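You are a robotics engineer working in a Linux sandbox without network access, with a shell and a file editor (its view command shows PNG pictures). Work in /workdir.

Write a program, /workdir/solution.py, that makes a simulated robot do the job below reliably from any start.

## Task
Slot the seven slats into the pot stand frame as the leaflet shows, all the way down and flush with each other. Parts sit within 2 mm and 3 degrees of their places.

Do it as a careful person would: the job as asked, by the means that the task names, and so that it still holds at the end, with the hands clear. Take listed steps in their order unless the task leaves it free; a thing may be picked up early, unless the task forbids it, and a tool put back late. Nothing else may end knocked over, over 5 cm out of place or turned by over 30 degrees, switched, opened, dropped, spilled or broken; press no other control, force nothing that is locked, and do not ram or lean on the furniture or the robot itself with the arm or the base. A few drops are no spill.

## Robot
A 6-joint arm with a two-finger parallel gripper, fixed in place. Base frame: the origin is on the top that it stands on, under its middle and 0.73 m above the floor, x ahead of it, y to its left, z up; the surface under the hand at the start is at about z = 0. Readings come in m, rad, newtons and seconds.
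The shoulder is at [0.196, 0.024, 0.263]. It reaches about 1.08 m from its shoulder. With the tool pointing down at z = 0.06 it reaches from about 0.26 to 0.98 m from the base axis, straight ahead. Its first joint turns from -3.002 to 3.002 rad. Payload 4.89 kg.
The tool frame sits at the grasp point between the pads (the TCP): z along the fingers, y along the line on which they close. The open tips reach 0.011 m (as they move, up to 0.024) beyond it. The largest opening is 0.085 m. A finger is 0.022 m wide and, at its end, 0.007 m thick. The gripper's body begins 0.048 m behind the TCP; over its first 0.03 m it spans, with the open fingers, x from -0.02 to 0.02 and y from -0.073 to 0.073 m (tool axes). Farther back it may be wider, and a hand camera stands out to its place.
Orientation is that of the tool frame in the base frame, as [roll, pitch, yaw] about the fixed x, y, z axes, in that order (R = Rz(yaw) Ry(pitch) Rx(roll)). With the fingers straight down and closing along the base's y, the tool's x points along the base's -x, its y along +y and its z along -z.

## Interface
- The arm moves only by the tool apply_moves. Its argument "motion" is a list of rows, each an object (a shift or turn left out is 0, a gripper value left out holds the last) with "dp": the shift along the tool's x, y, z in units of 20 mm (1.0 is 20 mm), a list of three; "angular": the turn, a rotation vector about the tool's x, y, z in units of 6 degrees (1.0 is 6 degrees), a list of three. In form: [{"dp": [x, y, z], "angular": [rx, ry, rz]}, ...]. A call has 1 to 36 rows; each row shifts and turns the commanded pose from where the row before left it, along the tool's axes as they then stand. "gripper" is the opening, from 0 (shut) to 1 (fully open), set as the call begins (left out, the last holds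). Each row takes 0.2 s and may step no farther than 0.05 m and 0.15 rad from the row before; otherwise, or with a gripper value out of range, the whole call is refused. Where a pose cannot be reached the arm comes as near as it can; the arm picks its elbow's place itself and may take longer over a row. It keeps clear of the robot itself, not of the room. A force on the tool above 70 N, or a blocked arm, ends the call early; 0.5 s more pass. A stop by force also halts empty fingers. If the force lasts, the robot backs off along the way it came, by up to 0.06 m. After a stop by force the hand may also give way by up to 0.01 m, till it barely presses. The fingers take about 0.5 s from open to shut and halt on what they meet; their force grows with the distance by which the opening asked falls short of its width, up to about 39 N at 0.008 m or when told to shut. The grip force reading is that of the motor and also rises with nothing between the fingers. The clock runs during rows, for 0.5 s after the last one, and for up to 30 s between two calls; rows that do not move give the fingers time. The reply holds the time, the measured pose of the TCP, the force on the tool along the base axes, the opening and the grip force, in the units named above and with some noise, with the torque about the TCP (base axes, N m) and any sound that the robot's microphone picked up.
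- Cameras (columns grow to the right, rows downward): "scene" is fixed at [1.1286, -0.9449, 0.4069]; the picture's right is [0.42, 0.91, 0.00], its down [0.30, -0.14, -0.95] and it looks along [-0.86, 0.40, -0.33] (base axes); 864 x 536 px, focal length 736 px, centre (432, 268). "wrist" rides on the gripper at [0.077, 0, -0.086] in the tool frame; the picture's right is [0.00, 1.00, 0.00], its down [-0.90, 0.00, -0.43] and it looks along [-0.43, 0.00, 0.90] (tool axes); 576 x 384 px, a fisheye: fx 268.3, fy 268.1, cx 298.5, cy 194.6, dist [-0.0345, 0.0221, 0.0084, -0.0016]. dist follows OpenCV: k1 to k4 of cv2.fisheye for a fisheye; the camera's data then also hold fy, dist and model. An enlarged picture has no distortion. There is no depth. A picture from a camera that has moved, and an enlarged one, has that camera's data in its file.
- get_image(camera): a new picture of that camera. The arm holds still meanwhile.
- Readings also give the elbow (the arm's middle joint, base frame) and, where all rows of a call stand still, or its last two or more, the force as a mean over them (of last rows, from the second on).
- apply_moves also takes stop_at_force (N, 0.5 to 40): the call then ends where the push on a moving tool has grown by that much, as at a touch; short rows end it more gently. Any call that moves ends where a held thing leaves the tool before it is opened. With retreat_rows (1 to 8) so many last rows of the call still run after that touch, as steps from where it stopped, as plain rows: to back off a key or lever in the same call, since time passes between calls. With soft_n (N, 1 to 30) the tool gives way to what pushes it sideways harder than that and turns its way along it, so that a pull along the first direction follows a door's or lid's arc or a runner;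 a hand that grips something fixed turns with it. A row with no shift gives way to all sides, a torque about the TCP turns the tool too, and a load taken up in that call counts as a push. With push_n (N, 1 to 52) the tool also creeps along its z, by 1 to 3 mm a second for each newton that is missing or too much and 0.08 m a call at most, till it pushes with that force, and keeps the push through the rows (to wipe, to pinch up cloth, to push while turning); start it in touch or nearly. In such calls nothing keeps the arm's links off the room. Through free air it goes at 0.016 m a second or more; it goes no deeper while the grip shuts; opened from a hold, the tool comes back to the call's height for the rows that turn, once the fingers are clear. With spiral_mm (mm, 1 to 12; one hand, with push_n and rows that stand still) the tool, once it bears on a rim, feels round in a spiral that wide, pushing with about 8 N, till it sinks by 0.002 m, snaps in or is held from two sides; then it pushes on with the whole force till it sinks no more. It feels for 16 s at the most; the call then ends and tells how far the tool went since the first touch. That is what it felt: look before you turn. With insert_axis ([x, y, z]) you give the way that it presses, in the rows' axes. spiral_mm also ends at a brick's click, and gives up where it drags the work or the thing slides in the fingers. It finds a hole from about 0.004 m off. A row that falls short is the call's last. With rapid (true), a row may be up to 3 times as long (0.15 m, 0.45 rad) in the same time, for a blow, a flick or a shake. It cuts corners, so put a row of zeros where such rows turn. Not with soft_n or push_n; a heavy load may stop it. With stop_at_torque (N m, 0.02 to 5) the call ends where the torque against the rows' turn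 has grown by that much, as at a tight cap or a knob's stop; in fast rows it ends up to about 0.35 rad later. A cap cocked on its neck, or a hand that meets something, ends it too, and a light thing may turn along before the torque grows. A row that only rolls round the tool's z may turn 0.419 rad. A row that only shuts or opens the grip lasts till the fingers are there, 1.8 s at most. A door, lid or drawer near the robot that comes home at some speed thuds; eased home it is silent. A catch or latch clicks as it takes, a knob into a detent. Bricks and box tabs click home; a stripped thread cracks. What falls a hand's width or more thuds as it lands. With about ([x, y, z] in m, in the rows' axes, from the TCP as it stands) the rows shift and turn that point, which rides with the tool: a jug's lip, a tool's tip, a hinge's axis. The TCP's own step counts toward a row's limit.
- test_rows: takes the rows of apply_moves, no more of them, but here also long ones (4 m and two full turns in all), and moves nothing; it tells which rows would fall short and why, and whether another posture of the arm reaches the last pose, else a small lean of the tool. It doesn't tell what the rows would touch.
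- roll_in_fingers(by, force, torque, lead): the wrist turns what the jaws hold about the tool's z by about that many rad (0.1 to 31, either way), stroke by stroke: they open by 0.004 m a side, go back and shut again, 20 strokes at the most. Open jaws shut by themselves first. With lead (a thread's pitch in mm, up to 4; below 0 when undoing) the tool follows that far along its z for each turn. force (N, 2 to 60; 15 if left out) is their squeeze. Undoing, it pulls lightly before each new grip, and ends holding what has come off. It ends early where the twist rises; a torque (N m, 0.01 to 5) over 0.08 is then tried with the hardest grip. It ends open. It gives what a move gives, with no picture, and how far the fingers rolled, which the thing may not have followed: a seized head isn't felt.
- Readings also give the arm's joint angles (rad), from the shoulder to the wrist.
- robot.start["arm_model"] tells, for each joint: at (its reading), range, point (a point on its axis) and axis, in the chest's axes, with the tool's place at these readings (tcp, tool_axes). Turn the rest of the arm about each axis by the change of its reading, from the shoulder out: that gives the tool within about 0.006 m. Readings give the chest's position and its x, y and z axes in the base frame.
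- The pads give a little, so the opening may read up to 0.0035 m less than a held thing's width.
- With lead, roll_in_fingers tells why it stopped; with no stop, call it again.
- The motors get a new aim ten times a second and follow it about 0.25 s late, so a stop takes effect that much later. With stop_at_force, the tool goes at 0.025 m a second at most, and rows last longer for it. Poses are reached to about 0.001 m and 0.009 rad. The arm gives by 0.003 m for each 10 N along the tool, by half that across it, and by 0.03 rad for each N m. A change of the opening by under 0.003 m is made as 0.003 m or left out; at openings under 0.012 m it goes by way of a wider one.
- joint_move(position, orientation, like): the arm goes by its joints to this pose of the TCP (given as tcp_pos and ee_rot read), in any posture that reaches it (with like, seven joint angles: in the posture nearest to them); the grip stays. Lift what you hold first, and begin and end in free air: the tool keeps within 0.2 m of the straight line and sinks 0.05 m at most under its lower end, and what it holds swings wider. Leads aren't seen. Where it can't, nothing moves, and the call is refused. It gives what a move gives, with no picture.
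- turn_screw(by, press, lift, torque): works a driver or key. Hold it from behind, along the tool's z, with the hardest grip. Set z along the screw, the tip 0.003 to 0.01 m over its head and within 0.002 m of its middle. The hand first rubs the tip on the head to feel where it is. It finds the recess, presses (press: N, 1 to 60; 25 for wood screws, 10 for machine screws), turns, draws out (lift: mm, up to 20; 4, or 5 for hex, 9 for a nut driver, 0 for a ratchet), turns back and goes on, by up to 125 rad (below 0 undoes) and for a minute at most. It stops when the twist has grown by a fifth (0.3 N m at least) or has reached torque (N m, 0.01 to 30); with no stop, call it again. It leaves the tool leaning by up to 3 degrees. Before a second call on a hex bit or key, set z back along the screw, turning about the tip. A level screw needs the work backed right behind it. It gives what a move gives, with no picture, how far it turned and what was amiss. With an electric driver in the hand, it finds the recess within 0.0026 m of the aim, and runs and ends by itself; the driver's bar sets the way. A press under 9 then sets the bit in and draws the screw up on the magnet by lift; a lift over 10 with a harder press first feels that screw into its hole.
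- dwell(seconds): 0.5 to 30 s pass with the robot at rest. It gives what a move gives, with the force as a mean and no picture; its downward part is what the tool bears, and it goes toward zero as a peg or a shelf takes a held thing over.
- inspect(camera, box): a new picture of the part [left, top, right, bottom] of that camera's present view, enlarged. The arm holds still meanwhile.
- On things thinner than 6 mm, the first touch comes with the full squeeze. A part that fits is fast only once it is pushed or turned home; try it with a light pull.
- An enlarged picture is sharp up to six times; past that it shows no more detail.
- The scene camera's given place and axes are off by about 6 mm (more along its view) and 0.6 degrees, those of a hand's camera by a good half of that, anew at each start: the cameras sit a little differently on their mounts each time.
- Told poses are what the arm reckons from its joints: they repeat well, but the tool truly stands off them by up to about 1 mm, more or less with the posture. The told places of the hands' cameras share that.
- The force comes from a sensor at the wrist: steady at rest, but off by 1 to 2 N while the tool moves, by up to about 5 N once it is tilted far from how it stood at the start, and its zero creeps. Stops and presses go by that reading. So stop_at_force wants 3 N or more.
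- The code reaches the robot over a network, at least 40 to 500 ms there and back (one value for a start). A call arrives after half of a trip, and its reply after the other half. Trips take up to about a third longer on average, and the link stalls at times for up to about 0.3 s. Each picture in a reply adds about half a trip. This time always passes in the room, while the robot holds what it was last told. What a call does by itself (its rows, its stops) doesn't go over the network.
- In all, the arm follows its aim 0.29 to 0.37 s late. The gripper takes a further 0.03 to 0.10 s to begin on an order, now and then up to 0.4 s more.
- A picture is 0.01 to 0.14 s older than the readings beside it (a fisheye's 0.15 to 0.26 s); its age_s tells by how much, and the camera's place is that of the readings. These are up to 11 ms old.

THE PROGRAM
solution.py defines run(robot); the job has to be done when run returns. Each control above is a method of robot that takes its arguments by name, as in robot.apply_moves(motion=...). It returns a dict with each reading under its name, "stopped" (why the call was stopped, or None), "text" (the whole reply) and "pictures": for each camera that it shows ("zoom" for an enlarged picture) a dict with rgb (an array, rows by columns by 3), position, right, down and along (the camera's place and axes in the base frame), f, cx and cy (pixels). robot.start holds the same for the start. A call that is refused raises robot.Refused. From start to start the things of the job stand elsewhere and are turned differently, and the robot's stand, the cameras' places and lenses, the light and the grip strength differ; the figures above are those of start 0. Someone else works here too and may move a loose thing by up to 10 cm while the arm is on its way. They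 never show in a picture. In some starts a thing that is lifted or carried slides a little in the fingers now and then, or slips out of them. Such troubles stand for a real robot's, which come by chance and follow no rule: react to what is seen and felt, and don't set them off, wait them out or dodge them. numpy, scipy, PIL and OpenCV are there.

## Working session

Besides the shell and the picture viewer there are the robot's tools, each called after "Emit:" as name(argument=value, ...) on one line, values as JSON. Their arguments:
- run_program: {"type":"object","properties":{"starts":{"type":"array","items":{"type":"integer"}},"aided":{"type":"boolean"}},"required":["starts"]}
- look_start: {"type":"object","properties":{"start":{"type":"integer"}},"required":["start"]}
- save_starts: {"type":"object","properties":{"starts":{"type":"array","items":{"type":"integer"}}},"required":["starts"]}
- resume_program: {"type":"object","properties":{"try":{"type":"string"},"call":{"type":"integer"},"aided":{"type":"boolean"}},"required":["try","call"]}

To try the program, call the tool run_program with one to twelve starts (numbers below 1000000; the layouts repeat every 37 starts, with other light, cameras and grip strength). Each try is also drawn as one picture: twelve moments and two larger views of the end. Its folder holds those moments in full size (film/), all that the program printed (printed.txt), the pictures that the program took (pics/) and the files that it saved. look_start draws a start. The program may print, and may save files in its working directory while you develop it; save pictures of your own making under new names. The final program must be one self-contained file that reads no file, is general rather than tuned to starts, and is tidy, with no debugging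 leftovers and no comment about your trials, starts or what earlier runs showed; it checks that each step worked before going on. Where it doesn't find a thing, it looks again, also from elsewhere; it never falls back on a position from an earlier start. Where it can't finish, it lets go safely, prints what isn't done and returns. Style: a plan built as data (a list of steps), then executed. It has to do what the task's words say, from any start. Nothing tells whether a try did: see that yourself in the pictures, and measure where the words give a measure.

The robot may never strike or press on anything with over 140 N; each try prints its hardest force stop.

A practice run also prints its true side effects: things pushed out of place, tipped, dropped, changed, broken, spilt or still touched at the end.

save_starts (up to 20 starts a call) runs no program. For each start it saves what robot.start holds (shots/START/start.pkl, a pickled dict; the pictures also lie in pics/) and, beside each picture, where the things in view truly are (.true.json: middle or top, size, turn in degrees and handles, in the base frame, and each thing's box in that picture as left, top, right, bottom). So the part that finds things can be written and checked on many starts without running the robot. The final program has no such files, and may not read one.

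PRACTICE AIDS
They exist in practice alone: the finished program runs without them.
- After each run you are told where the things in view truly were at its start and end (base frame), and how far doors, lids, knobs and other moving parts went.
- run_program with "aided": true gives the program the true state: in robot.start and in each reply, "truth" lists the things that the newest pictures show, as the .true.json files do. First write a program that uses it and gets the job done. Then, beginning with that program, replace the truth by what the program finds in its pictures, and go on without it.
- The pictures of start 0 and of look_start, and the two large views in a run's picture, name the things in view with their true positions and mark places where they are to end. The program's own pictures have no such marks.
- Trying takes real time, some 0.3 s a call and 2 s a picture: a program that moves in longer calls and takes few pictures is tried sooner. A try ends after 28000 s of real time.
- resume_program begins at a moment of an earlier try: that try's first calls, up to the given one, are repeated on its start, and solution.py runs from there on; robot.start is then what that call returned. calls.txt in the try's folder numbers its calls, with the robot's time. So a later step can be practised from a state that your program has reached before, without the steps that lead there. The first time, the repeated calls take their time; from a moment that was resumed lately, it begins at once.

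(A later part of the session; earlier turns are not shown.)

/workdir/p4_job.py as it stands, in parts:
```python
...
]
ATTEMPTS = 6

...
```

```bash
cd /workdir && for d in runs/030_* runs/039_* runs/040_*; do echo "$d slips=$(grep -c 'SLIP' $d/log.txt) turn=$(grep -c '^= turn_over' $d/log.txt) picks=$(grep -c '= -> pick True' $d/log.txt) : $(grep 'SLIP' $d/log.txt | awk '{print $4}' | tr '\n' ' ')"; done; cat hooks.py | head -120
```

```text
runs/030_start100 slips=0 turn=0 picks=7 : 
runs/030_start101 slips=0 turn=0 picks=7 : 
runs/030_start102 slips=0 turn=0 picks=0 : 
runs/030_start103 slips=0 turn=0 picks=7 : 
runs/030_start104 slips=0 turn=0 picks=7 : 
runs/030_start105 slips=0 turn=0 picks=7 : 
runs/030_start106 slips=0 turn=0 picks=7 : 
runs/030_start107 slips=0 turn=0 picks=7 : 
runs/030_start108 slips=0 turn=0 picks=7 : 
runs/030_start109 slips=0 turn=0 picks=7 : 
runs/030_start110 slips=0 turn=0 picks=7 : 
runs/030_start111 slips=0 turn=0 picks=7 : 
runs/039_start112 slips=0 turn=0 picks=7 : 
runs/039_start113 slips=0 turn=0 picks=7 : 
runs/039_start114 slips=0 turn=0 picks=7 : 
runs/039_start115 slips=0 turn=0 picks=7 : 
runs/039_start116 slips=0 turn=0 picks=7 : 
runs/039_start117 slips=1 turn=1 picks=8 : pick 
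runs/039_start119 slips=0 turn=0 picks=7 : 
runs/039_start120 slips=0 turn=0 picks=7 : 
runs/039_start121 slips=0 turn=0 picks=7 : 
runs/039_start122 slips=0 turn=0 picks=7 : 
runs/039_start123 slips=1 turn=6 picks=8 : pick 
runs/040_start124 slips=1 turn=0 picks=7 : pick 
runs/040_start125 slips=0 turn=0 picks=7 : 
runs/040_start126 slips=0 turn=0 picks=7 : 
runs/040_start127 slips=5 turn=4 picks=11 : bring turn_over turn_over bring turn_over 
runs/040_start128 slips=0 turn=0 picks=7 : 
runs/040_start129 slips=0 turn=0 picks=7 : 
runs/040_start130 slips=0 turn=0 picks=7 : 
runs/040_start131 slips=0 turn=0 picks=7 : 
runs/040_start132 slips=1 turn=0 picks=8 : bring 
runs/040_start133 slips=0 turn=0 picks=7 : 
runs/040_start134 slips=0 turn=0 picks=7 : 
runs/040_start135 slips=1 turn=0 picks=8 : bring 


# ---- development hooks (not in the final file)
import pickle, sys, traceback
np.set_printoptions(suppress=True,precision=2,linewidth=200)
_LOG=open('log.txt','w'); _REC=[]
def _log(*a): print(*a,file=_LOG); _LOG.flush()
def _p6(T): return np.r_[T[:3,3]*1000,np.degrees(Rotation.from_matrix(T[:3,:3]).as_euler('xyz'))]
_print=print
def print(*a,**k):
    if 'file' not in k: _print('>>',*a,file=_LOG)
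    if a and a[0] in ('miss','above','proud','seen','dbg'): return
    _print(*a,**k)
def _who(n=2): return sys._getframe(n).f_code.co_name
_N=[0]
_move=Hand.move
def move(self,*g,**k):
    try: ok=_move(self,*g,**k)
    except Trouble:
        _log(f"  #{_CALL[0]} SLIP",_who(),_who(3),_p6(self.pose),self.reading['stopped']); raise
    r=self.reading; _N[0]+=1
    e=''
    if g: d=inverse(g[-1])@self.pose; e=np.r_[d[:3,3]*1000,turn_of(d)/DEG]
    t=r['text'].split('\n'); extra=[x[:90] for x in t if not any(x.startswith(w) for w in ('clock','tcp_pos','ee_rot','ft_force','moment','width','finger_force','joint','elbow','chest','mean'))]; extra=[x for x in extra if not x.startswith('stopped in row') or 'force on' not in x]
    _log(f"  #{_CALL[0]} {r['clock']:.1f} {_who(3) if _who() in ('go','toward','set_opening') else _who()} z={r['tcp_pos'][2]*1000:.1f} lean={np.linalg.norm(lean_of(self.pose))/DEG:.0f} err",e,'F',r['ft_force'],'M',r['moment'],'w',round(r['width']*1000,1),'' if ok else 'NOT-THERE',extra or '')
    return ok
Hand.move=move
_vi=View.__init__
def vi(self,picture,pose,blockers=()):
    _vi(self,picture,pose,blockers); self.n=len(_REC)
    pic={k:v for k,v in picture.items() if k!='rgb'}
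    _REC.append(dict(pic=pic,jpg=cv2.imencode('.png',np.asarray(picture['rgb'])[...,::-1])[1],pose=pose,blockers=blockers,fits=[],who=_who(3)))
View.__init__=vi
_look=Hand.look
def look(self,box=None):
    v=_look(self,box); _REC[v.n].update(tool=self.pose,opening=self.opening,who=_who(),truth=_TRUTH[0]); _log('  view',v.n,_who(),_who(3)); return v
Hand.look=look
_fit=fit_part
def fit_part(views,shape,colour,guess,*a,**k):
    f=_fit(views,shape,colour,guess,*a,**k)
    for v in views: _REC[v.n]['fits'].append((shape,colour,guess,a,k,f.pose,f.support))
    _log('    fit',_who(),shape,colour,'sup %.2f'%f.support,f.sides,'n',sum(len(e.points) for e in f.edges),'at',_p6(f.pose),'chg',_p6(inverse(guess)@f.pose))
    return f
_fm=fit_mount
def fit_mount(views,frame):
    m,f=_fm(views,frame); _log('  mount',_p6(m),'frame',_p6(f))
    for v in views: _REC[v.n]['pose']=v.pose
    return m,f
_sp=slat_places
def slat_places(top,size,colour,*a,**k):
    o=_sp(top,size,colour,*a,**k); _log('    places',size,colour,[(round(s,2),*[int(x) for x in _p6(p)[[0,1,5]]]) for s,p in o]); return o
class _Spy:
    def __init__(s,r): s.r=r; s.start=r.start; s.Refused=r.Refused; s.last={}; s.calls=0
    def __getattr__(s,n):
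        f=getattr(s.r,n)
        def g(**k):
            o=f(**k); s.calls+=1; _CALL[0]=s.calls
            if n=='test_rows': _log('  test',o['text'][:200])
            if n in('inspect','get_image'):
                _TRUTH[0]=o.get('truth')
                for t in (o.get('truth') or []):
                    if 'slat' in t['name'] or 'frame' in t['name']:
                        key=(t['name'],tuple(t['centre']),t['yaw'],t['tilt'])
                        if key not in s.last: _log('      TRUE',t['name'],[round(x*1000) for x in t['centre']],t['yaw'],t['tilt'],t['foot_top_z'])
                        s.last[key]=1
            return o
        return g
_CALL=[0]; _TRUTH=[None]
def _wrap(name,show):
    f=getattr(Job,name)
    def g(self,*a,**k):
        _log('=',name,*[_p6(x) if isinstance(x,np.ndarray) and x.shape==(4,4) else x for x in a],k or '')
        o=f(self,*a,**k); _log('= ->',name,show(self,o)); return o
    setattr(Job,name,g)
_wrap('press',lambda s,o:'proud %.1f'%(o/MM))
for _n in ('look_closely','find_clearing'): _wrap(_n,lambda s,o:None if o is None else _p6(o))
for _n in ('pick','turn_over','drag_clear','insert','place'): _wrap(_n,lambda s,o:o)
_wrap('grasp_points',lambda s,o:np.array(o)/MM)
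_wd=Hand.slide
def _slide(self,*a): _wd(self,*a); _log('  slide',_p6(self.pose),self.reading['ft_force'],self.reading['stopped'])
Hand.slide=_slide
_run=run
def run(robot):
    try: _run(_Spy(robot))
    except Exception: _log(traceback.format_exc()); raise
    finally: pickle.dump(_REC,open('rec.pkl','wb'))
```

```bash
cd /workdir && for d in runs/*; do if [ -f $d/log.txt ]; then n=$(grep -c 'slipped out' $d/log.txt); if [ $n -gt 0 ]; then echo "$d slips=$n turn=$(grep -c '^= turn_over' $d/log.txt) picks=$(grep -c '= -> pick True' $d/log.txt) : $(grep 'SLIP' $d/log.txt | awk '{print $4}' | tr '\n' ' ')"; fi; fi; done; ls runs/040_start127; cat runs/040_start127/printed.txt; grep -n "" runs/040_start127/calls.txt | sed -n '138,143p;207,212p;249,253p;339,344p;387,391p' | cut -c1-200
```

```text
runs/011_start13 slips=1 turn=0 picks=0 : 
runs/017_start12 slips=1 turn=0 picks=0 : 
runs/019_start11 slips=3 turn=3 picks=12 : travel travel travel 
runs/020_start26 slips=3 turn=2 picks=16 : travel pick travel 
runs/021_start32 slips=1 turn=2 picks=14 : withdraw 
runs/023_start12 slips=1 turn=0 picks=7 : pick 
runs/024_start19 slips=1 turn=4 picks=15 : turn_over 
runs/024_start9 slips=1 turn=0 picks=14 : travel 
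runs/025_start27 slips=1 turn=3 picks=15 : turn_over 
runs/025_start5 slips=1 turn=5 picks=14 : pick 
runs/028_start17 slips=1 turn=2 picks=14 : bring 
runs/029_start11 slips=1 turn=0 picks=5 : bring 
runs/029_start13 slips=1 turn=0 picks=13 : bring 
runs/029_start34 slips=2 turn=2 picks=15 : bring bring 
runs/039_start117 slips=1 turn=1 picks=8 : pick 
runs/039_start123 slips=1 turn=6 picks=8 : pick 
runs/040_start124 slips=1 turn=0 picks=7 : pick 
runs/040_start127 slips=5 turn=4 picks=11 : bring turn_over turn_over bring turn_over 
runs/040_start132 slips=1 turn=0 picks=8 : bring 
runs/040_start135 slips=1 turn=0 picks=8 : bring 
calls.txt
film
film.png
log.txt
pics
printed.txt
rec.pkl
solution.py
slot in the first short red slat: the slat slipped out of the fingers
slot in the first short red slat: the slat slipped out of the fingers
slot in the first short red slat: the slat slipped out of the fingers
slot in the first short red slat: the slat is no longer where it was
slot in the first short red slat: the slat slipped out of the fingers
slot in the first short red slat: the slat slipped out of the fingers
Not done: slot in the first short red slat; slot in the second short red slat; check the finished stand
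138:138 306.7 s apply_moves
139:139 308.0 s apply_moves
140:140 309.5 s apply_moves
141:141 310.9 s apply_moves
142:142 312.4 s apply_moves
143:143 314.6 s apply_moves
207:207 453.1 s apply_moves
208:208 455.8 s apply_moves
209:209 457.1 s apply_moves
210:210 459.6 s apply_moves
211:211 460.9 s apply_moves
212:212 463.5 s apply_moves
249:249 547.3 s apply_moves
250:250 548.7 s apply_moves
251:251 550.9 s apply_moves
252:252 552.2 s apply_moves
253:253 554.4 s apply_moves
339:339 761.8 s apply_moves
340:340 763.1 s apply_moves
341:341 764.7 s apply_moves
342:342 768.3 s apply_moves
343:343 769.9 s apply_moves
344:344 771.6 s apply_moves
387:387 864.9 s apply_moves
388:388 866.3 s apply_moves
389:389 870.5 s apply_moves
390:390 873.1 s apply_moves
```

```bash
cd /workdir && sed -i 's/^ATTEMPTS = 6/ATTEMPTS = 15/' p4_job.py && ./build.sh && cp p?_*.py bak/ && grep -n "^ATTEMPTS" solution.py && cat build.sh
```

```text
1498 solution.py
1388:ATTEMPTS = 15
#!/bin/bash
cd /workdir; cat p[0-9]_*.py > solution.py
[ "$1" = final ] || cat hooks.py >> solution.py
python3 -m py_compile solution.py && wc -l solution.py
```

Emit:
run_program(starts=[127,136,137,138,139,140,141,142,143,144,145,146])

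```text
start 127: the program ran to its end; ended at 416 s after 184 calls; force stops 0; side effects: none; picture: runs/041_start127/film.png
truly, at the start (base frame, m): pot stand frame middle [0.335, -0.625, 0.01], turned 133.0 degrees; long pale slat middle [0.475, -0.538, 0.01], turned -19.0 degrees; long red slat middle [0.385, -0.748, 0.01], turned 47.0 degrees; long pale slat middle [0.443, -0.818, 0.01], turned 6.0 degrees; short red slat middle [0.124, -0.649, 0.01], turned -40.0 degrees; short pale slat middle [0.232, -0.539, 0.01], turned -139.0 degrees; short pale slat middle [0.193, -0.482, 0.01], turned 39.0 degrees; short red slat middle [0.056, -0.551, 0.01], turned 68.0 degrees; pot stand leaflet middle [0.146, -0.873, 0.133], turned 140.0 degrees; wiring chart middle [-0.3, -0.455, 0.133], turned 135.0 degrees
truly, at the end (base frame, m): pot stand frame middle [0.335, -0.626, 0.01], turned 133.0 degrees; long pale slat middle [0.361, -0.602, 0.018], turned -47.0 degrees; long red slat middle [0.334, -0.626, 0.018], turned 133.0 degrees; long pale slat middle [0.308, -0.651, 0.018], turned -48.0 degrees; short red slat middle [0.298, -0.586, 0.018], turned -137.0 degrees; short pale slat middle [0.347, -0.64, 0.018], turned -137.0 degrees; short pale slat middle [0.322, -0.613, 0.018], turned 42.0 degrees; short red slat middle [0.371, -0.666, 0.018], turned 43.0 degrees; pot stand leaflet middle [0.146, -0.873, 0.133], turned 140.0 degrees; yellow network plug middle [0.063, -0.423, 0.007], turned -135.0 degrees; blue network plug middle [0.145, -0.326, 0.007], turned -135.0 degrees
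All seven slats are in the frame, pressed home and flush.

start 136: the program ran to its end; ended at 394 s after 188 calls; force stops 0; side effects: none; picture: runs/041_start136/film.png
truly, at the start (base frame, m): pot stand frame middle [0.315, -0.654, 0.01], turned -153.0 degrees; long pale slat middle [0.454, -0.782, 0.01], turned 44.0 degrees; long red slat middle [0.433, -0.742, 0.01], turned -132.0 degrees; long pale slat middle [0.567, -0.522, 0.01], turned 139.0 degrees; short red slat middle [0.371, -0.339, 0.01], turned -134.0 degrees; short pale slat middle [0.23, -0.531, 0.01], turned -112.0 degrees; short pale slat middle [0.223, -0.443, 0.01], turned 32.0 degrees; short red slat middle [0.424, -0.442, 0.01], turned 178.0 degrees; pot stand leaflet middle [0.168, -0.84, 0.133], turned 136.0 degrees; wiring chart middle [-0.264, -0.42, 0.133], turned 135.0 degrees
truly, at the end (base frame, m): pot stand frame middle [0.315, -0.655, 0.01], turned -153.0 degrees; long pale slat middle [0.331, -0.687, 0.018], turned 27.0 degrees; long red slat middle [0.315, -0.655, 0.018], turned -153.0 degrees; long pale slat middle [0.299, -0.623, 0.018], turned 27.0 degrees; short red slat middle [0.363, -0.631, 0.018], turned -63.0 degrees; short pale slat middle [0.299, -0.663, 0.018], turned -63.0 degrees; short pale slat middle [0.331, -0.646, 0.018], turned 117.0 degrees; short red slat middle [0.267, -0.679, 0.018], turned 117.0 degrees; pot stand leaflet middle [0.168, -0.84, 0.133], turned 136.0 degrees; yellow network plug middle [0.099, -0.387, 0.007], turned -135.0 degrees; blue network plug middle [0.181, -0.291, 0.007], turned -135.0 degrees
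All seven slats are in the frame, pressed home and flush.

start 137: the program ran to its end; ended at 380 s after 184 calls; force stops 0; side effects: none; picture: runs/041_start137/film.png
truly, at the start (base frame, m): pot stand frame middle [0.376, -0.523, 0.01], turned -131.0 degrees; long pale slat middle [0.373, -0.78, 0.01], turned -137.0 degrees; long red slat middle [0.306, -0.748, 0.01], turned -151.0 degrees; long pale slat middle [0.51, -0.733, 0.01], turned -131.0 degrees; short red slat middle [0.124, -0.648, 0.01], turned -132.0 degrees; short pale slat middle [0.109, -0.579, 0.01], turned -132.0 degrees; short pale slat middle [0.158, -0.416, 0.01], turned 133.0 degrees; short red slat middle [0.081, -0.503, 0.01], turned -144.0 degrees; blue network plug middle [0.075, -0.326, 0.007], turned -135.0 degrees; yellow network plug middle [-0.007, -0.422, 0.007], turned -135.0 degrees
truly, at the end (base frame, m): pot stand frame middle [0.376, -0.524, 0.01], turned -131.0 degrees; long pale slat middle [0.403, -0.548, 0.018], turned -131.0 degrees; long red slat middle [0.376, -0.524, 0.018], turned -131.0 degrees; long pale slat middle [0.349, -0.501, 0.018], turned -131.0 degrees; short red slat middle [0.34, -0.565, 0.018], turned -41.0 degrees; short pale slat middle [0.364, -0.538, 0.018], turned -41.0 degrees; short pale slat middle [0.387, -0.511, 0.018], turned 139.0 degrees; short red slat middle [0.411, -0.484, 0.018], turned -41.0 degrees; blue network plug middle [0.075, -0.326, 0.007], turned -135.0 degrees
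truly, parts that move: safe three key slides from 0 (shut) to 2 (open) mm: -0 at the start, -0 to -0 on the way, -0 at the end; safe two key slides from 0 (shut) to 2 (open) mm: -0 at the start, -0 to -0 on the way, -0 at the end; safe one key slides from 0 (shut) to 2 (open) mm: -0 at the start, -0 to -0 on the way, -0 at the end; safe six key slides from 0 (shut) to 2 (open) mm: -0 at the start, -0 to -0 on the way, -0 at the end; safe five key slides from 0 (shut) to 2 (open) mm: -0 at the start, -0 to -0 on the way, -0 at the end
All seven slats are in the frame, pressed home and flush.

start 138: the program ran to its end; ended at 429 s after 182 calls; force stops 0; side effects: none; picture: runs/041_start138/film.png
truly, at the start (base frame, m): pot stand frame middle [0.383, -0.738, 0.01], turned -101.0 degrees; long pale slat middle [0.637, -0.719, 0.01], turned 117.0 degrees; long red slat middle [0.57, -0.602, 0.01], turned -130.0 degrees; long pale slat middle [0.531, -0.907, 0.01], turned -141.0 degrees; short red slat middle [0.449, -0.435, 0.01], turned -98.0 degrees; short pale slat middle [0.318, -0.567, 0.01], turned 61.0 degrees; short pale slat middle [0.474, -0.525, 0.01], turned 34.0 degrees; short red slat middle [0.527, -0.546, 0.01], turned 51.0 degrees; yellow network plug middle [0.169, -0.458, 0.007], turned -135.0 degrees; blue network plug middle [0.251, -0.362, 0.007], turned -135.0 degrees; black round plug middle [0.146, -0.316, 0.007], turned -135.0 degrees; white usb plug middle [0.088, -0.317, 0.007], turned -135.0 degrees; wiring chart middle [-0.194, -0.491, 0.133], turned 135.0 degrees
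truly, at the end (base frame, m): pot stand frame middle [0.383, -0.738, 0.01], turned -101.0 degrees; long pale slat middle [0.348, -0.731, 0.018], turned 79.0 degrees; long red slat middle [0.383, -0.738, 0.018], turned -101.0 degrees; long pale slat middle [0.419, -0.745, 0.018], turned -101.0 degrees; short red slat middle [0.373, -0.791, 0.018], turned -11.0 degrees; short pale slat middle [0.387, -0.72, 0.018], turned 169.0 degrees; short pale slat middle [0.38, -0.756, 0.018], turned -11.0 degrees; short red slat middle [0.394, -0.685, 0.018], turned 169.0 degrees; pot stand leaflet middle [0.217, -0.901, 0.133], turned 135.0 degrees; yellow network plug middle [0.169, -0.458, 0.007], turned -135.0 degrees
All seven slats are in the frame, pressed home and flush.

start 139: the program ran to its end; ended at 397 s after 183 calls; force stops 0; side effects: none; picture: runs/041_start139/film.png
truly, at the start (base frame, m): pot stand frame middle [0.223, -0.725, 0.01], turned 50.0 degrees; long pale slat middle [0.359, -0.831, 0.01], turned -121.0 degrees; long red slat middle [0.336, -0.782, 0.01], turned -135.0 degrees; long pale slat middle [0.325, -0.629, 0.01], turned -40.0 degrees; short red slat middle [0.046, -0.602, 0.01], turned -42.0 degrees; short pale slat middle [0.196, -0.553, 0.01], turned -137.0 degrees; short pale slat middle [0.441, -0.576, 0.01], turned -84.0 degrees; short red slat middle [0.398, -0.632, 0.01], turned -46.0 degrees
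truly, at the end (base frame, m): pot stand frame middle [0.222, -0.726, 0.01], turned 49.0 degrees; long pale slat middle [0.249, -0.75, 0.018], turned -131.0 degrees; long red slat middle [0.222, -0.726, 0.018], turned -131.0 degrees; long pale slat middle [0.195, -0.703, 0.018], turned -131.0 degrees; short red slat middle [0.257, -0.685, 0.018], turned -41.0 degrees; short pale slat middle [0.234, -0.712, 0.018], turned -40.0 degrees; short pale slat middle [0.21, -0.74, 0.018], turned -41.0 degrees; short red slat middle [0.187, -0.767, 0.018], turned -41.0 degrees; pot stand leaflet middle [0.041, -0.867, 0.133], turned 135.0 degrees; yellow network plug middle [-0.007, -0.422, 0.007], turned -135.0 degrees
All seven slats are in the frame, pressed home and flush.

start 140: the program ran to its end; ended at 380 s after 186 calls; force stops 0; side effects: none; picture: runs/041_start140/film.png
truly, at the start (base frame, m): pot stand frame middle [0.336, -0.62, 0.01], turned 133.0 degrees; long pale slat middle [0.398, -0.772, 0.01], turned -148.0 degrees; long red slat middle [0.439, -0.514, 0.01], turned 148.0 degrees; long pale slat middle [0.568, -0.522, 0.01], turned -59.0 degrees; short red slat middle [0.393, -0.375, 0.01], turned 34.0 degrees; short pale slat middle [0.211, -0.697, 0.01], turned 132.0 degrees; short pale slat middle [0.214, -0.413, 0.01], turned 59.0 degrees; short red slat middle [0.093, -0.535, 0.01], turned -167.0 degrees; yellow network plug middle [0.099, -0.387, 0.007], turned -135.0 degrees; blue network plug middle [0.181, -0.291, 0.007], turned -135.0 degrees; black round plug middle [0.075, -0.245, 0.007], turned -135.0 degrees; pot stand leaflet middle [0.149, -0.832, 0.133], turned 135.0 degrees; white usb plug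 middle [0.017, -0.246, 0.007], turned -135.0 degrees
truly, at the end (base frame, m): pot stand frame middle [0.337, -0.62, 0.01], turned 133.0 degrees; long pale slat middle [0.31, -0.644, 0.018], turned -47.0 degrees; long red slat middle [0.337, -0.62, 0.018], turned 133.0 degrees; long pale slat middle [0.363, -0.596, 0.018], turned -47.0 degrees; short red slat middle [0.3, -0.58, 0.018], turned -137.0 degrees; short pale slat middle [0.349, -0.633, 0.018], turned 43.0 degrees; short pale slat middle [0.324, -0.607, 0.018], turned 43.0 degrees; short red slat middle [0.373, -0.66, 0.018], turned -137.0 degrees; pot stand leaflet middle [0.149, -0.832, 0.133], turned 135.0 degrees; yellow network plug middle [0.099, -0.387, 0.007], turned -135.0 degrees; blue network plug middle [0.181, -0.291, 0.007], turned -135.0 degrees
All seven slats are in the frame, pressed home and flush.

start 141: the program ran to its end; ended at 1601 s after 716 calls; force stops 0; side effects: none; picture: runs/041_start141/film.png
truly, at the start (base frame, m): pot stand frame middle [0.253, -0.721, 0.01], turned 122.0 degrees; long pale slat middle [0.424, -0.895, 0.01], turned -135.0 degrees; long red slat middle [0.336, -0.835, 0.01], turned -138.0 degrees; long pale slat middle [0.493, -0.776, 0.01], turned -65.0 degrees; short red slat middle [0.27, -0.449, 0.01], turned -57.0 degrees; short pale slat middle [0.159, -0.573, 0.01], turned -96.0 degrees; short pale slat middle [0.067, -0.648, 0.01], turned -15.0 degrees; short red slat middle [0.367, -0.583, 0.01], turned 159.0 degrees; wiring chart middle [-0.335, -0.491, 0.133], turned 135.0 degrees
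truly, at the end (base frame, m): pot stand frame middle [0.253, -0.72, 0.01], turned 121.0 degrees; long pale slat middle [0.465, -0.936, 0.006], turned -139.0 degrees; long red slat middle [0.252, -0.72, 0.018], turned -58.0 degrees; long pale slat middle [0.222, -0.739, 0.018], turned -58.0 degrees; short red slat middle [0.27, -0.449, 0.01], turned -57.0 degrees; short pale slat middle [0.159, -0.573, 0.01], turned -96.0 degrees; short pale slat middle [0.067, -0.648, 0.01], turned -15.0 degrees; short red slat middle [0.367, -0.583, 0.01], turned 159.0 degrees; pot stand leaflet middle [0.058, -0.892, 0.133], turned 134.0 degrees; yellow network plug middle [0.028, -0.458, 0.007], turned -135.0 degrees; blue network plug middle [0.11, -0.362, 0.007], turned -135.0 degrees
truly, parts that move: alarm switch slides from 0 (shut) to 16 (open) mm: 0 at the start, 0 to 0 on the way, 0 at the end
slot in the first long pale slat: the slat slipped out of the fingers
slot in the first long pale slat: the fingers missed the slat
slot in the first long pale slat: the fingers missed the slat
slot in the second long pale slat: no such slat was found within reach
slot in the second long pale slat: no such slat was found within reach
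slot in the second long pale slat: no such slat was found within reach
slot in the second long pale slat: no such slat was found within reach
slot in the second long pale slat: no such slat was found within reach
slot in the second long pale slat: no such slat was found within reach
slot in the second long pale slat: no such slat was found within reach
slot in the second long pale slat: no such slat was found within reach
slot in the second long pale slat: no such slat was found within reach
slot in the second long pale slat: no such slat was found within reach
slot in the second long pale slat: the arm was held up on its way
slot in the second long pale slat: no such slat was found within reach
slot in the second long pale slat: no such slat was found within reach
slot in the second long pale slat: no such slat was found within reach
slot in the second long pale slat: no such slat was found within reach
Not done: slot in the second long pale slat; slot in the first short pale slat; slot in the second short pale slat; slot in the first short red slat; slot in the second short red slat; check the finished stand

start 142: the program ran to its end; ended at 402 s after 181 calls; force stops 0; side effects: none; picture: runs/041_start142/film.png
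truly, at the start (base frame, m): pot stand frame middle [0.268, -0.756, 0.01], turned 159.0 degrees; long pale slat middle [0.49, -0.8, 0.01], turned -128.0 degrees; long red slat middle [0.437, -0.61, 0.01], turned -124.0 degrees; long pale slat middle [0.54, -0.832, 0.01], turned 42.0 degrees; short red slat middle [0.166, -0.514, 0.01], turned 143.0 degrees; short pale slat middle [0.508, -0.648, 0.01], turned 26.0 degrees; short pale slat middle [0.275, -0.57, 0.01], turned -45.0 degrees; short red slat middle [0.373, -0.505, 0.01], turned 121.0 degrees; blue network plug middle [0.145, -0.397, 0.007], turned -135.0 degrees
truly, at the end (base frame, m): pot stand frame middle [0.268, -0.756, 0.01], turned 159.0 degrees; long pale slat middle [0.255, -0.79, 0.018], turned -21.0 degrees; long red slat middle [0.268, -0.756, 0.018], turned -21.0 degrees; long pale slat middle [0.281, -0.723, 0.018], turned 159.0 degrees; short red slat middle [0.318, -0.776, 0.018], turned 69.0 degrees; short pale slat middle [0.285, -0.763, 0.018], turned -111.0 degrees; short pale slat middle [0.251, -0.75, 0.018], turned -111.0 degrees; short red slat middle [0.218, -0.736, 0.018], turned 69.0 degrees; pot stand leaflet middle [0.094, -0.916, 0.133], turned 133.0 degrees; yellow network plug middle [0.063, -0.493, 0.007], turned -135.0 degrees; blue network plug middle [0.145, -0.397, 0.007], turned -135.0 degrees
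truly, parts that move: safe three key slides from 0 (shut) to 2 (open) mm: -0 at the start, -0 to -0 on the way, -0 at the end; safe two key slides from 0 (shut) to 2 (open) mm: -0 at the start, -0 to -0 on the way, -0 at the end
All seven slats are in the frame, pressed home and flush.

start 143: the program ran to its end; ended at 1740 s after 724 calls; force stops 0; side effects: none; picture: runs/041_start143/film.png
truly, at the start (base frame, m): pot stand frame middle [0.273, -0.739, 0.01], turned -40.0 degrees; long pale slat middle [0.425, -0.91, 0.01], turned 52.0 degrees; long red slat middle [0.419, -0.724, 0.01], turned 141.0 degrees; long pale slat middle [0.586, -0.795, 0.01], turned 37.0 degrees; short red slat middle [0.267, -0.527, 0.01], turned -55.0 degrees; short pale slat middle [0.437, -0.548, 0.01], turned 132.0 degrees; short pale slat middle [0.155, -0.588, 0.01], turned -102.0 degrees; short red slat middle [0.392, -0.626, 0.01], turned -43.0 degrees; wiring chart middle [-0.264, -0.561, 0.133], turned 135.0 degrees; yellow network plug middle [0.099, -0.529, 0.007], turned -135.0 degrees; white usb plug middle [0.017, -0.388, 0.007], turned -135.0 degrees; black round plug middle [0.075, -0.387, 0.007], turned -135.0 degrees; blue network plug middle [0.181, -0.432, 0.007], turned -135.0 degrees
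truly, at the end (base frame, m): pot stand frame middle [0.273, -0.738, 0.01], turned -40.0 degrees; long pale slat middle [0.489, -0.978, 0.006], turned 29.0 degrees; long red slat middle [0.273, -0.738, 0.018], turned 140.0 degrees; long pale slat middle [0.25, -0.766, 0.018], turned 140.0 degrees; short red slat middle [0.267, -0.527, 0.01], turned -55.0 degrees; short pale slat middle [0.437, -0.548, 0.01], turned 132.0 degrees; short pale slat middle [0.155, -0.588, 0.01], turned -102.0 degrees; short red slat middle [0.392, -0.626, 0.01], turned -43.0 degrees; pot stand leaflet middle [0.144, -0.972, 0.133], turned 137.0 degrees; yellow network plug middle [0.099, -0.529, 0.007], turned -135.0 degrees; blue network plug middle [0.181, -0.432, 0.007], turned -135.0 degrees; black round plug middle [0.075, -0.387, 0.007], turned -135.0 degrees; white usb plug middle [0.017, -0.388, 0.007], turned -135.0 degrees
slot in the second long pale slat: the slat slipped out of the fingers
slot in the second long pale slat: the fingers missed the slat
slot in the second long pale slat: the fingers missed the slat
slot in the second long pale slat: the fingers missed the slat
slot in the second long pale slat: the fingers missed the slat
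slot in the second long pale slat: the fingers missed the slat
slot in the second long pale slat: the fingers missed the slat
slot in the second long pale slat: no such slat was found within reach
slot in the second long pale slat: the fingers missed the slat
slot in the second long pale slat: the fingers missed the slat
slot in the second long pale slat: the fingers missed the slat
slot in the second long pale slat: the arm was held up on its way
slot in the second long pale slat: no such slat was found within reach
slot in the second long pale slat: no such slat was found within reach
slot in the second long pale slat: no such slat was found within reach
Not done: slot in the second long pale slat; slot in the first short pale slat; slot in the second short pale slat; slot in the first short red slat; slot in the second short red slat; check the finished stand

start 144: the program ran to its end; ended at 672 s after 273 calls; force stops 0; side effects: none; picture: runs/041_start144/film.png
truly, at the start (base frame, m): pot stand frame middle [0.372, -0.728, 0.01], turned 143.0 degrees; long pale slat middle [0.588, -0.563, 0.01], turned -75.0 degrees; long red slat middle [0.525, -0.772, 0.01], turned -138.0 degrees; long pale slat middle [0.561, -0.843, 0.01], turned -113.0 degrees; short red slat middle [0.364, -0.382, 0.01], turned 140.0 degrees; short pale slat middle [0.494, -0.624, 0.01], turned 105.0 degrees; short pale slat middle [0.275, -0.494, 0.01], turned -139.0 degrees; short red slat middle [0.326, -0.551, 0.01], turned 39.0 degrees; blue network plug middle [0.251, -0.362, 0.007], turned -135.0 degrees; yellow network plug middle [0.169, -0.458, 0.007], turned -135.0 degrees; black round plug middle [0.146, -0.316, 0.007], turned -135.0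 degrees; white usb plug middle [0.088, -0.317, 0.007], turned -135.0 degrees
truly, at the end (base frame, m): pot stand frame middle [0.399, -0.713, 0.01], turned 143.0 degrees; long pale slat middle [0.378, -0.742, 0.018], turned -37.0 degrees; long red slat middle [0.399, -0.713, 0.018], turned -37.0 degrees; long pale slat middle [0.421, -0.685, 0.018], turned -37.0 degrees; short red slat middle [0.356, -0.681, 0.018], turned 53.0 degrees; short pale slat middle [0.413, -0.724, 0.018], turned 53.0 degrees; short pale slat middle [0.385, -0.702, 0.018], turned -127.0 degrees; short red slat middle [0.442, -0.746, 0.018], turned 53.0 degrees; pot stand leaflet middle [0.21, -0.897, 0.133], turned 136.0 degrees; yellow network plug middle [0.169, -0.458, 0.007], turned -135.0 degrees; blue network plug middle [0.251, -0.362, 0.007], turned -135.0 degrees
slot in the long red slat: the frame is no longer where it was
slot in the second short red slat: the slat slipped out of the fingers
All seven slats are in the frame, pressed home and flush.

start 145: the program ran to its end; ended at 417 s after 184 calls; force stops 0; side effects: none; picture: runs/041_start145/film.png
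truly, at the start (base frame, m): pot stand frame middle [0.32, -0.593, 0.01], turned 141.0 degrees; long pale slat middle [0.436, -0.718, 0.01], turned -138.0 degrees; long red slat middle [0.406, -0.692, 0.01], turned -131.0 degrees; long pale slat middle [0.438, -0.807, 0.01], turned -137.0 degrees; short red slat middle [0.191, -0.484, 0.01], turned -160.0 degrees; short pale slat middle [0.311, -0.344, 0.01], turned 179.0 degrees; short pale slat middle [0.222, -0.302, 0.01], turned -153.0 degrees; short red slat middle [0.479, -0.49, 0.01], turned -94.0 degrees; blue network plug middle [0.145, -0.256, 0.007], turned -135.0 degrees
truly, at the end (base frame, m): pot stand frame middle [0.32, -0.593, 0.01], turned 141.0 degrees; long pale slat middle [0.342, -0.565, 0.018], turned -39.0 degrees; long red slat middle [0.32, -0.593, 0.018], turned -39.0 degrees; long pale slat middle [0.297, -0.621, 0.018], turned -39.0 degrees; short red slat middle [0.278, -0.559, 0.018], turned -129.0 degrees; short pale slat middle [0.334, -0.604, 0.018], turned 51.0 degrees; short pale slat middle [0.305, -0.582, 0.018], turned 51.0 degrees; short red slat middle [0.362, -0.627, 0.018], turned -129.0 degrees; pot stand leaflet middle [0.059, -0.734, 0.133], turned 137.0 degrees; yellow network plug middle [0.063, -0.352, 0.007], turned -135.0 degrees; blue network plug middle [0.145, -0.256, 0.007], turned -135.0 degrees
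All seven slats are in the frame, pressed home and flush.

start 146: the program ran to its end; ended at 428 s after 200 calls; force stops 0; side effects: none; picture: runs/041_start146/film.png
truly, at the start (base frame, m): pot stand frame middle [0.261, -0.7, 0.01], turned 61.0 degrees; long pale slat middle [0.393, -0.777, 0.01], turned -153.0 degrees; long red slat middle [0.375, -0.536, 0.01], turned 151.0 degrees; long pale slat middle [0.427, -0.854, 0.01], turned -118.0 degrees; short red slat middle [0.13, -0.566, 0.01], turned -130.0 degrees; short pale slat middle [0.121, -0.639, 0.01], turned -137.0 degrees; short pale slat middle [0.19, -0.448, 0.01], turned 113.0 degrees; short red slat middle [0.084, -0.509, 0.01], turned 24.0 degrees; wiring chart middle [-0.335, -0.49, 0.133], turned 135.0 degrees
truly, at the end (base frame, m): pot stand frame middle [0.261, -0.701, 0.01], turned 61.0 degrees; long pale slat middle [0.23, -0.683, 0.018], turned -119.0 degrees; long red slat middle [0.261, -0.701, 0.018], turned 61.0 degrees; long pale slat middle [0.293, -0.718, 0.018], turned -119.0 degrees; short red slat middle [0.235, -0.748, 0.018], turned -29.0 degrees; short pale slat middle [0.27, -0.685, 0.018], turned -29.0 degrees; short pale slat middle [0.252, -0.717, 0.018], turned 151.0 degrees; short red slat middle [0.288, -0.654, 0.018], turned 151.0 degrees; pot stand leaflet middle [0.114, -0.928, 0.133], turned 134.0 degrees; yellow network plug middle [0.028, -0.458, 0.007], turned -135.0 degrees; blue network plug middle [0.11, -0.362, 0.007], turned -135.0 degrees
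truly, parts that move: safe three key slides from 0 (shut) to 2 (open) mm: -0 at the start, -0 to -0 on the way, -0 at the end
slot in the second long pale slat: the slat is no longer where it was
All seven slats are in the frame, pressed home and flush.
```

```bash
cd /workdir && for s in 141 143; do echo == $s; grep -n ">>\|= -> look_closely\|= turn_over\|= drag\|= -> pick\|SLIP\|close_on\|= pick" runs/041_start$s/log.txt | grep -v " press " | cut -c1-200 | head -48; done
```

```text
== 141
43:= -> look_closely [ 335.82 -835.43   10.      0.      0.     41.56]
46:= pick Seat(size='long', colour='red', offset=0) [ 335.82 -835.43   10.      0.      0.     41.56] 0.0 
51:  #28 53.3 close_on z=32.3 lean=0 err  F [0.3, 0.6, 1.3] M [-0.06, 0.04, 0.0] w 12.0  
53:= -> pick True
88:= -> look_closely [ 423.84 -895.04   10.      0.      0.     44.68]
91:= pick Seat(size='long', colour='pale', offset=0.036000000000000004) [ 423.84 -895.04   10.      0.      0.     44.68] 0.0 
96:  #50 99.6 close_on z=32.4 lean=10 err  F [0.1, -0.7, 1.9] M [0.03, -0.12, -0.09] w 12.0  
97:  #51 SLIP rise pick [ 421.6  -891.8    71.5   171.03    4.01   44.06] stopped in row 3: the held thing left the tool; the commanded pose is now the measured one
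98:>> slot in the first long pale slat: the slat slipped out of the fingers
148:= -> look_closely [ 442.44 -913.93    6.     90.      0.     48.47]
151:= pick Seat(size='long', colour='pale', offset=0.036000000000000004) [ 442.44 -913.93    6.     90.      0.     48.47] 0.0 
156:  #80 157.7 close_on z=35.3 lean=16 err  F [-0.4, 1.3, 5.3] M [-0.06, -0.06, 0.0] w 0.0  
157:  #81 159.4 close_on z=35.3 lean=16 err  F [0.0, 0.7, 0.3] M [-0.09, 0.01, 0.0] w 10.0  
158:>> slot in the first long pale slat: the fingers missed the slat
200:= -> look_closely [ 452.55 -923.01    6.     90.      0.     46.65]
203:= pick Seat(size='long', colour='pale', offset=0.036000000000000004) [ 452.55 -923.01    6.     90.      0.     46.65] 0.0 
208:  #110 216.4 close_on z=32.9 lean=19 err  F [-0.4, 1.1, 0.2] M [-0.15, -0.03, -0.01] w 0.0  
209:  #111 217.6 close_on z=32.9 lean=19 err  F [-0.5, 1.1, 0.8] M [-0.13, -0.05, -0.01] w 10.0  
210:>> slot in the first long pale slat: the fingers missed the slat
235:= -> look_closely None
267:= -> look_closely [ 493.04 -775.94   10.      0.      0.    114.62]
270:= pick Seat(size='long', colour='pale', offset=0.036000000000000004) [ 493.04 -775.94   10.      0.      0.    114.62] 0.0 
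275:  #147 296.3 close_on z=33.1 lean=0 err  F [-0.2, -0.2, 0.9] M [-0.13, -0.08, 0.0] w 12.0  
277:= -> pick True
310:= -> look_closely None
324:>> slot in the second long pale slat: no such slat was found within reach
366:= -> look_closely None
378:= -> look_closely None
421:= -> look_closely None
422:>> slot in the second long pale slat: no such slat was found within reach
448:= -> look_closely None
474:= -> look_closely None
475:>> slot in the second long pale slat: no such slat was found within reach
502:= -> look_closely None
528:= -> look_closely None
529:>> slot in the second long pale slat: no such slat was found within reach
556:= -> look_closely None
570:>> slot in the second long pale slat: no such slat was found within reach
595:= -> look_closely None
648:= -> look_closely None
662:= -> look_closely None
663:>> slot in the second long pale slat: no such slat was found within reach
690:= -> look_closely None
716:= -> look_closely None
717:>> slot in the second long pale slat: no such slat was found within reach
744:= -> look_closely None
758:>> slot in the second long pale slat: no such slat was found within reach
783:= -> look_closely None
== 143
69:= -> look_closely [ 418.54 -723.59   10.      0.      0.    141.08]
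72:= pick Seat(size='long', colour='red', offset=0) [ 418.54 -723.59   10.      0.      0.    141.08] 0.0 
77:  #31 72.0 close_on z=32.0 lean=0 err  F [0.6, 0.1, 0.4] M [0.0, 0.04, 0.02] w 12.0  
79:= -> pick True
115:= -> look_closely [ 586.73 -794.83   10.      0.      0.     37.34]
118:= pick Seat(size='long', colour='pale', offset=0.036000000000000004) [ 586.73 -794.83   10.      0.      0.     37.34] 0.0 
123:  #54 125.4 close_on z=31.9 lean=7 err  F [0.3, -0.2, -0.6] M [0.02, 0.03, -0.02] w 12.0  
125:= -> pick True
161:= -> look_closely [ 425.86 -910.29   10.      0.      0.     52.8 ]
164:= pick Seat(size='long', colour='pale', offset=-0.036000000000000004) [ 425.86 -910.29   10.      0.      0.     52.8 ] 0.0 
169:  #78 185.8 close_on z=31.3 lean=14 err  F [0.9, 0.2, -0.3] M [0.0, 0.1, -0.04] w 12.3  
170:  #79 SLIP rise pick [ 423.   -906.7    71.1   167.82    7.22   51.28] stopped in row 3: the held thing left the tool; the commanded pose is now the measured one
171:>> slot in the second long pale slat: the slat slipped out of the fingers
221:= -> look_closely [ 444.5  -925.31    6.     90.      0.     52.09]
224:= pick Seat(size='long', colour='pale', offset=-0.036000000000000004) [ 444.5  -925.31    6.     90.      0.     52.09] 0.0 
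229:  #108 253.3 close_on z=35.9 lean=19 err  F [-1.0, 0.8, 4.6] M [0.06, -0.11, 0.02] w 0.0  
230:  #109 255.2 close_on z=35.8 lean=19 err  F [0.2, -0.3, -1.3] M [0.0, 0.01, -0.01] w 9.9  
231:>> slot in the second long pale slat: the fingers missed the slat
281:= -> look_closely [ 454.61 -935.72    6.     90.      0.     49.  ]
284:= pick Seat(size='long', colour='pale', offset=-0.036000000000000004) [ 454.61 -935.72    6.     90.      0.     49.  ] 0.0 
289:  #138 321.2 close_on z=35.9 lean=22 err  F [-0.4, 0.5, 2.2] M [-0.05, -0.06, 0.02] w 0.0  
290:  #139 322.7 close_on z=34.3 lean=22 err  F [-0.7, 0.0, 0.9] M [0.0, -0.06, 0.03] w 9.9  
291:>> slot in the second long pale slat: the fingers missed the slat
341:= -> look_closely [ 462.5  -942.78    6.     90.      0.     47.03]
344:= pick Seat(size='long', colour='pale', offset=-0.036000000000000004) [ 462.5  -942.78    6.     90.      0.     47.03] 0.0 
349:  #168 388.4 close_on z=35.4 lean=25 err  F [0.9, -0.6, 1.2] M [0.08, 0.1, -0.01] w 0.0  
350:  #169 389.8 close_on z=35.3 lean=25 err  F [0.6, -0.4, -0.6] M [0.03, 0.08, 0.01] w 9.9  
351:>> slot in the second long pale slat: the fingers missed the slat
401:= -> look_closely [ 468.89 -949.99    6.     90.      0.     43.61]
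404:= pick Seat(size='long', colour='pale', offset=-0.036000000000000004) [ 468.89 -949.99    6.     90.      0.     43.61] 0.0 
409:  #198 455.0 close_on z=34.7 lean=28 err  F [-0.5, -0.9, -1.2] M [0.05, -0.08, 0.05] w 0.0  
410:  #199 456.4 close_on z=34.7 lean=28 err  F [-0.3, -0.8, -1.0] M [0.05, -0.05, 0.04] w 9.9  
411:>> slot in the second long pale slat: the fingers missed the slat
461:= -> look_closely [ 474.94 -958.16    6.     90.      0.     39.74]
464:= pick Seat(size='long', colour='pale', offset=-0.036000000000000004) [ 474.94 -958.16    6.     90.      0.     39.74] 0.0 
469:  #228 522.2 close_on z=36.8 lean=31 err  F [-0.8, 0.4, -1.5] M [-0.14, -0.13, 0.03] w 0.0  
470:  #229 523.7 close_on z=36.8 lean=31 err  F [-0.8, 0.4, -1.4] M [-0.14, -0.13, 0.04] w 9.9  
471:>> slot in the second long pale slat: the fingers missed the slat
521:= -> look_closely [ 479.19 -962.54    6.     90.      0.     36.72]
524:= pick Seat(size='long', colour='pale', offset=-0.036000000000000004) [ 479.19 -962.54    6.     90.      0.     36.72] 0.0 
529:  #258 588.9 close_on z=35.7 lean=34 err  F [0.2, -0.4, -0.8] M [0.01, 0.02, -0.02] w 0.0  
530:  #259 590.3 close_on z=35.8 lean=34 err  F [0.2, -0.5, -0.7] M [0.03, 0.03, -0.02] w 9.9  
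531:>> slot in the second long pale slat: the fingers missed the slat
590:= -> look_closely None
629:= -> look_closely None
630:>> slot in the second long pale slat: no such slat was found within reach
687:= -> look_closely None
728:= -> look_closely [ 482.54 -967.67    6.     90.      0.     34.43]
```

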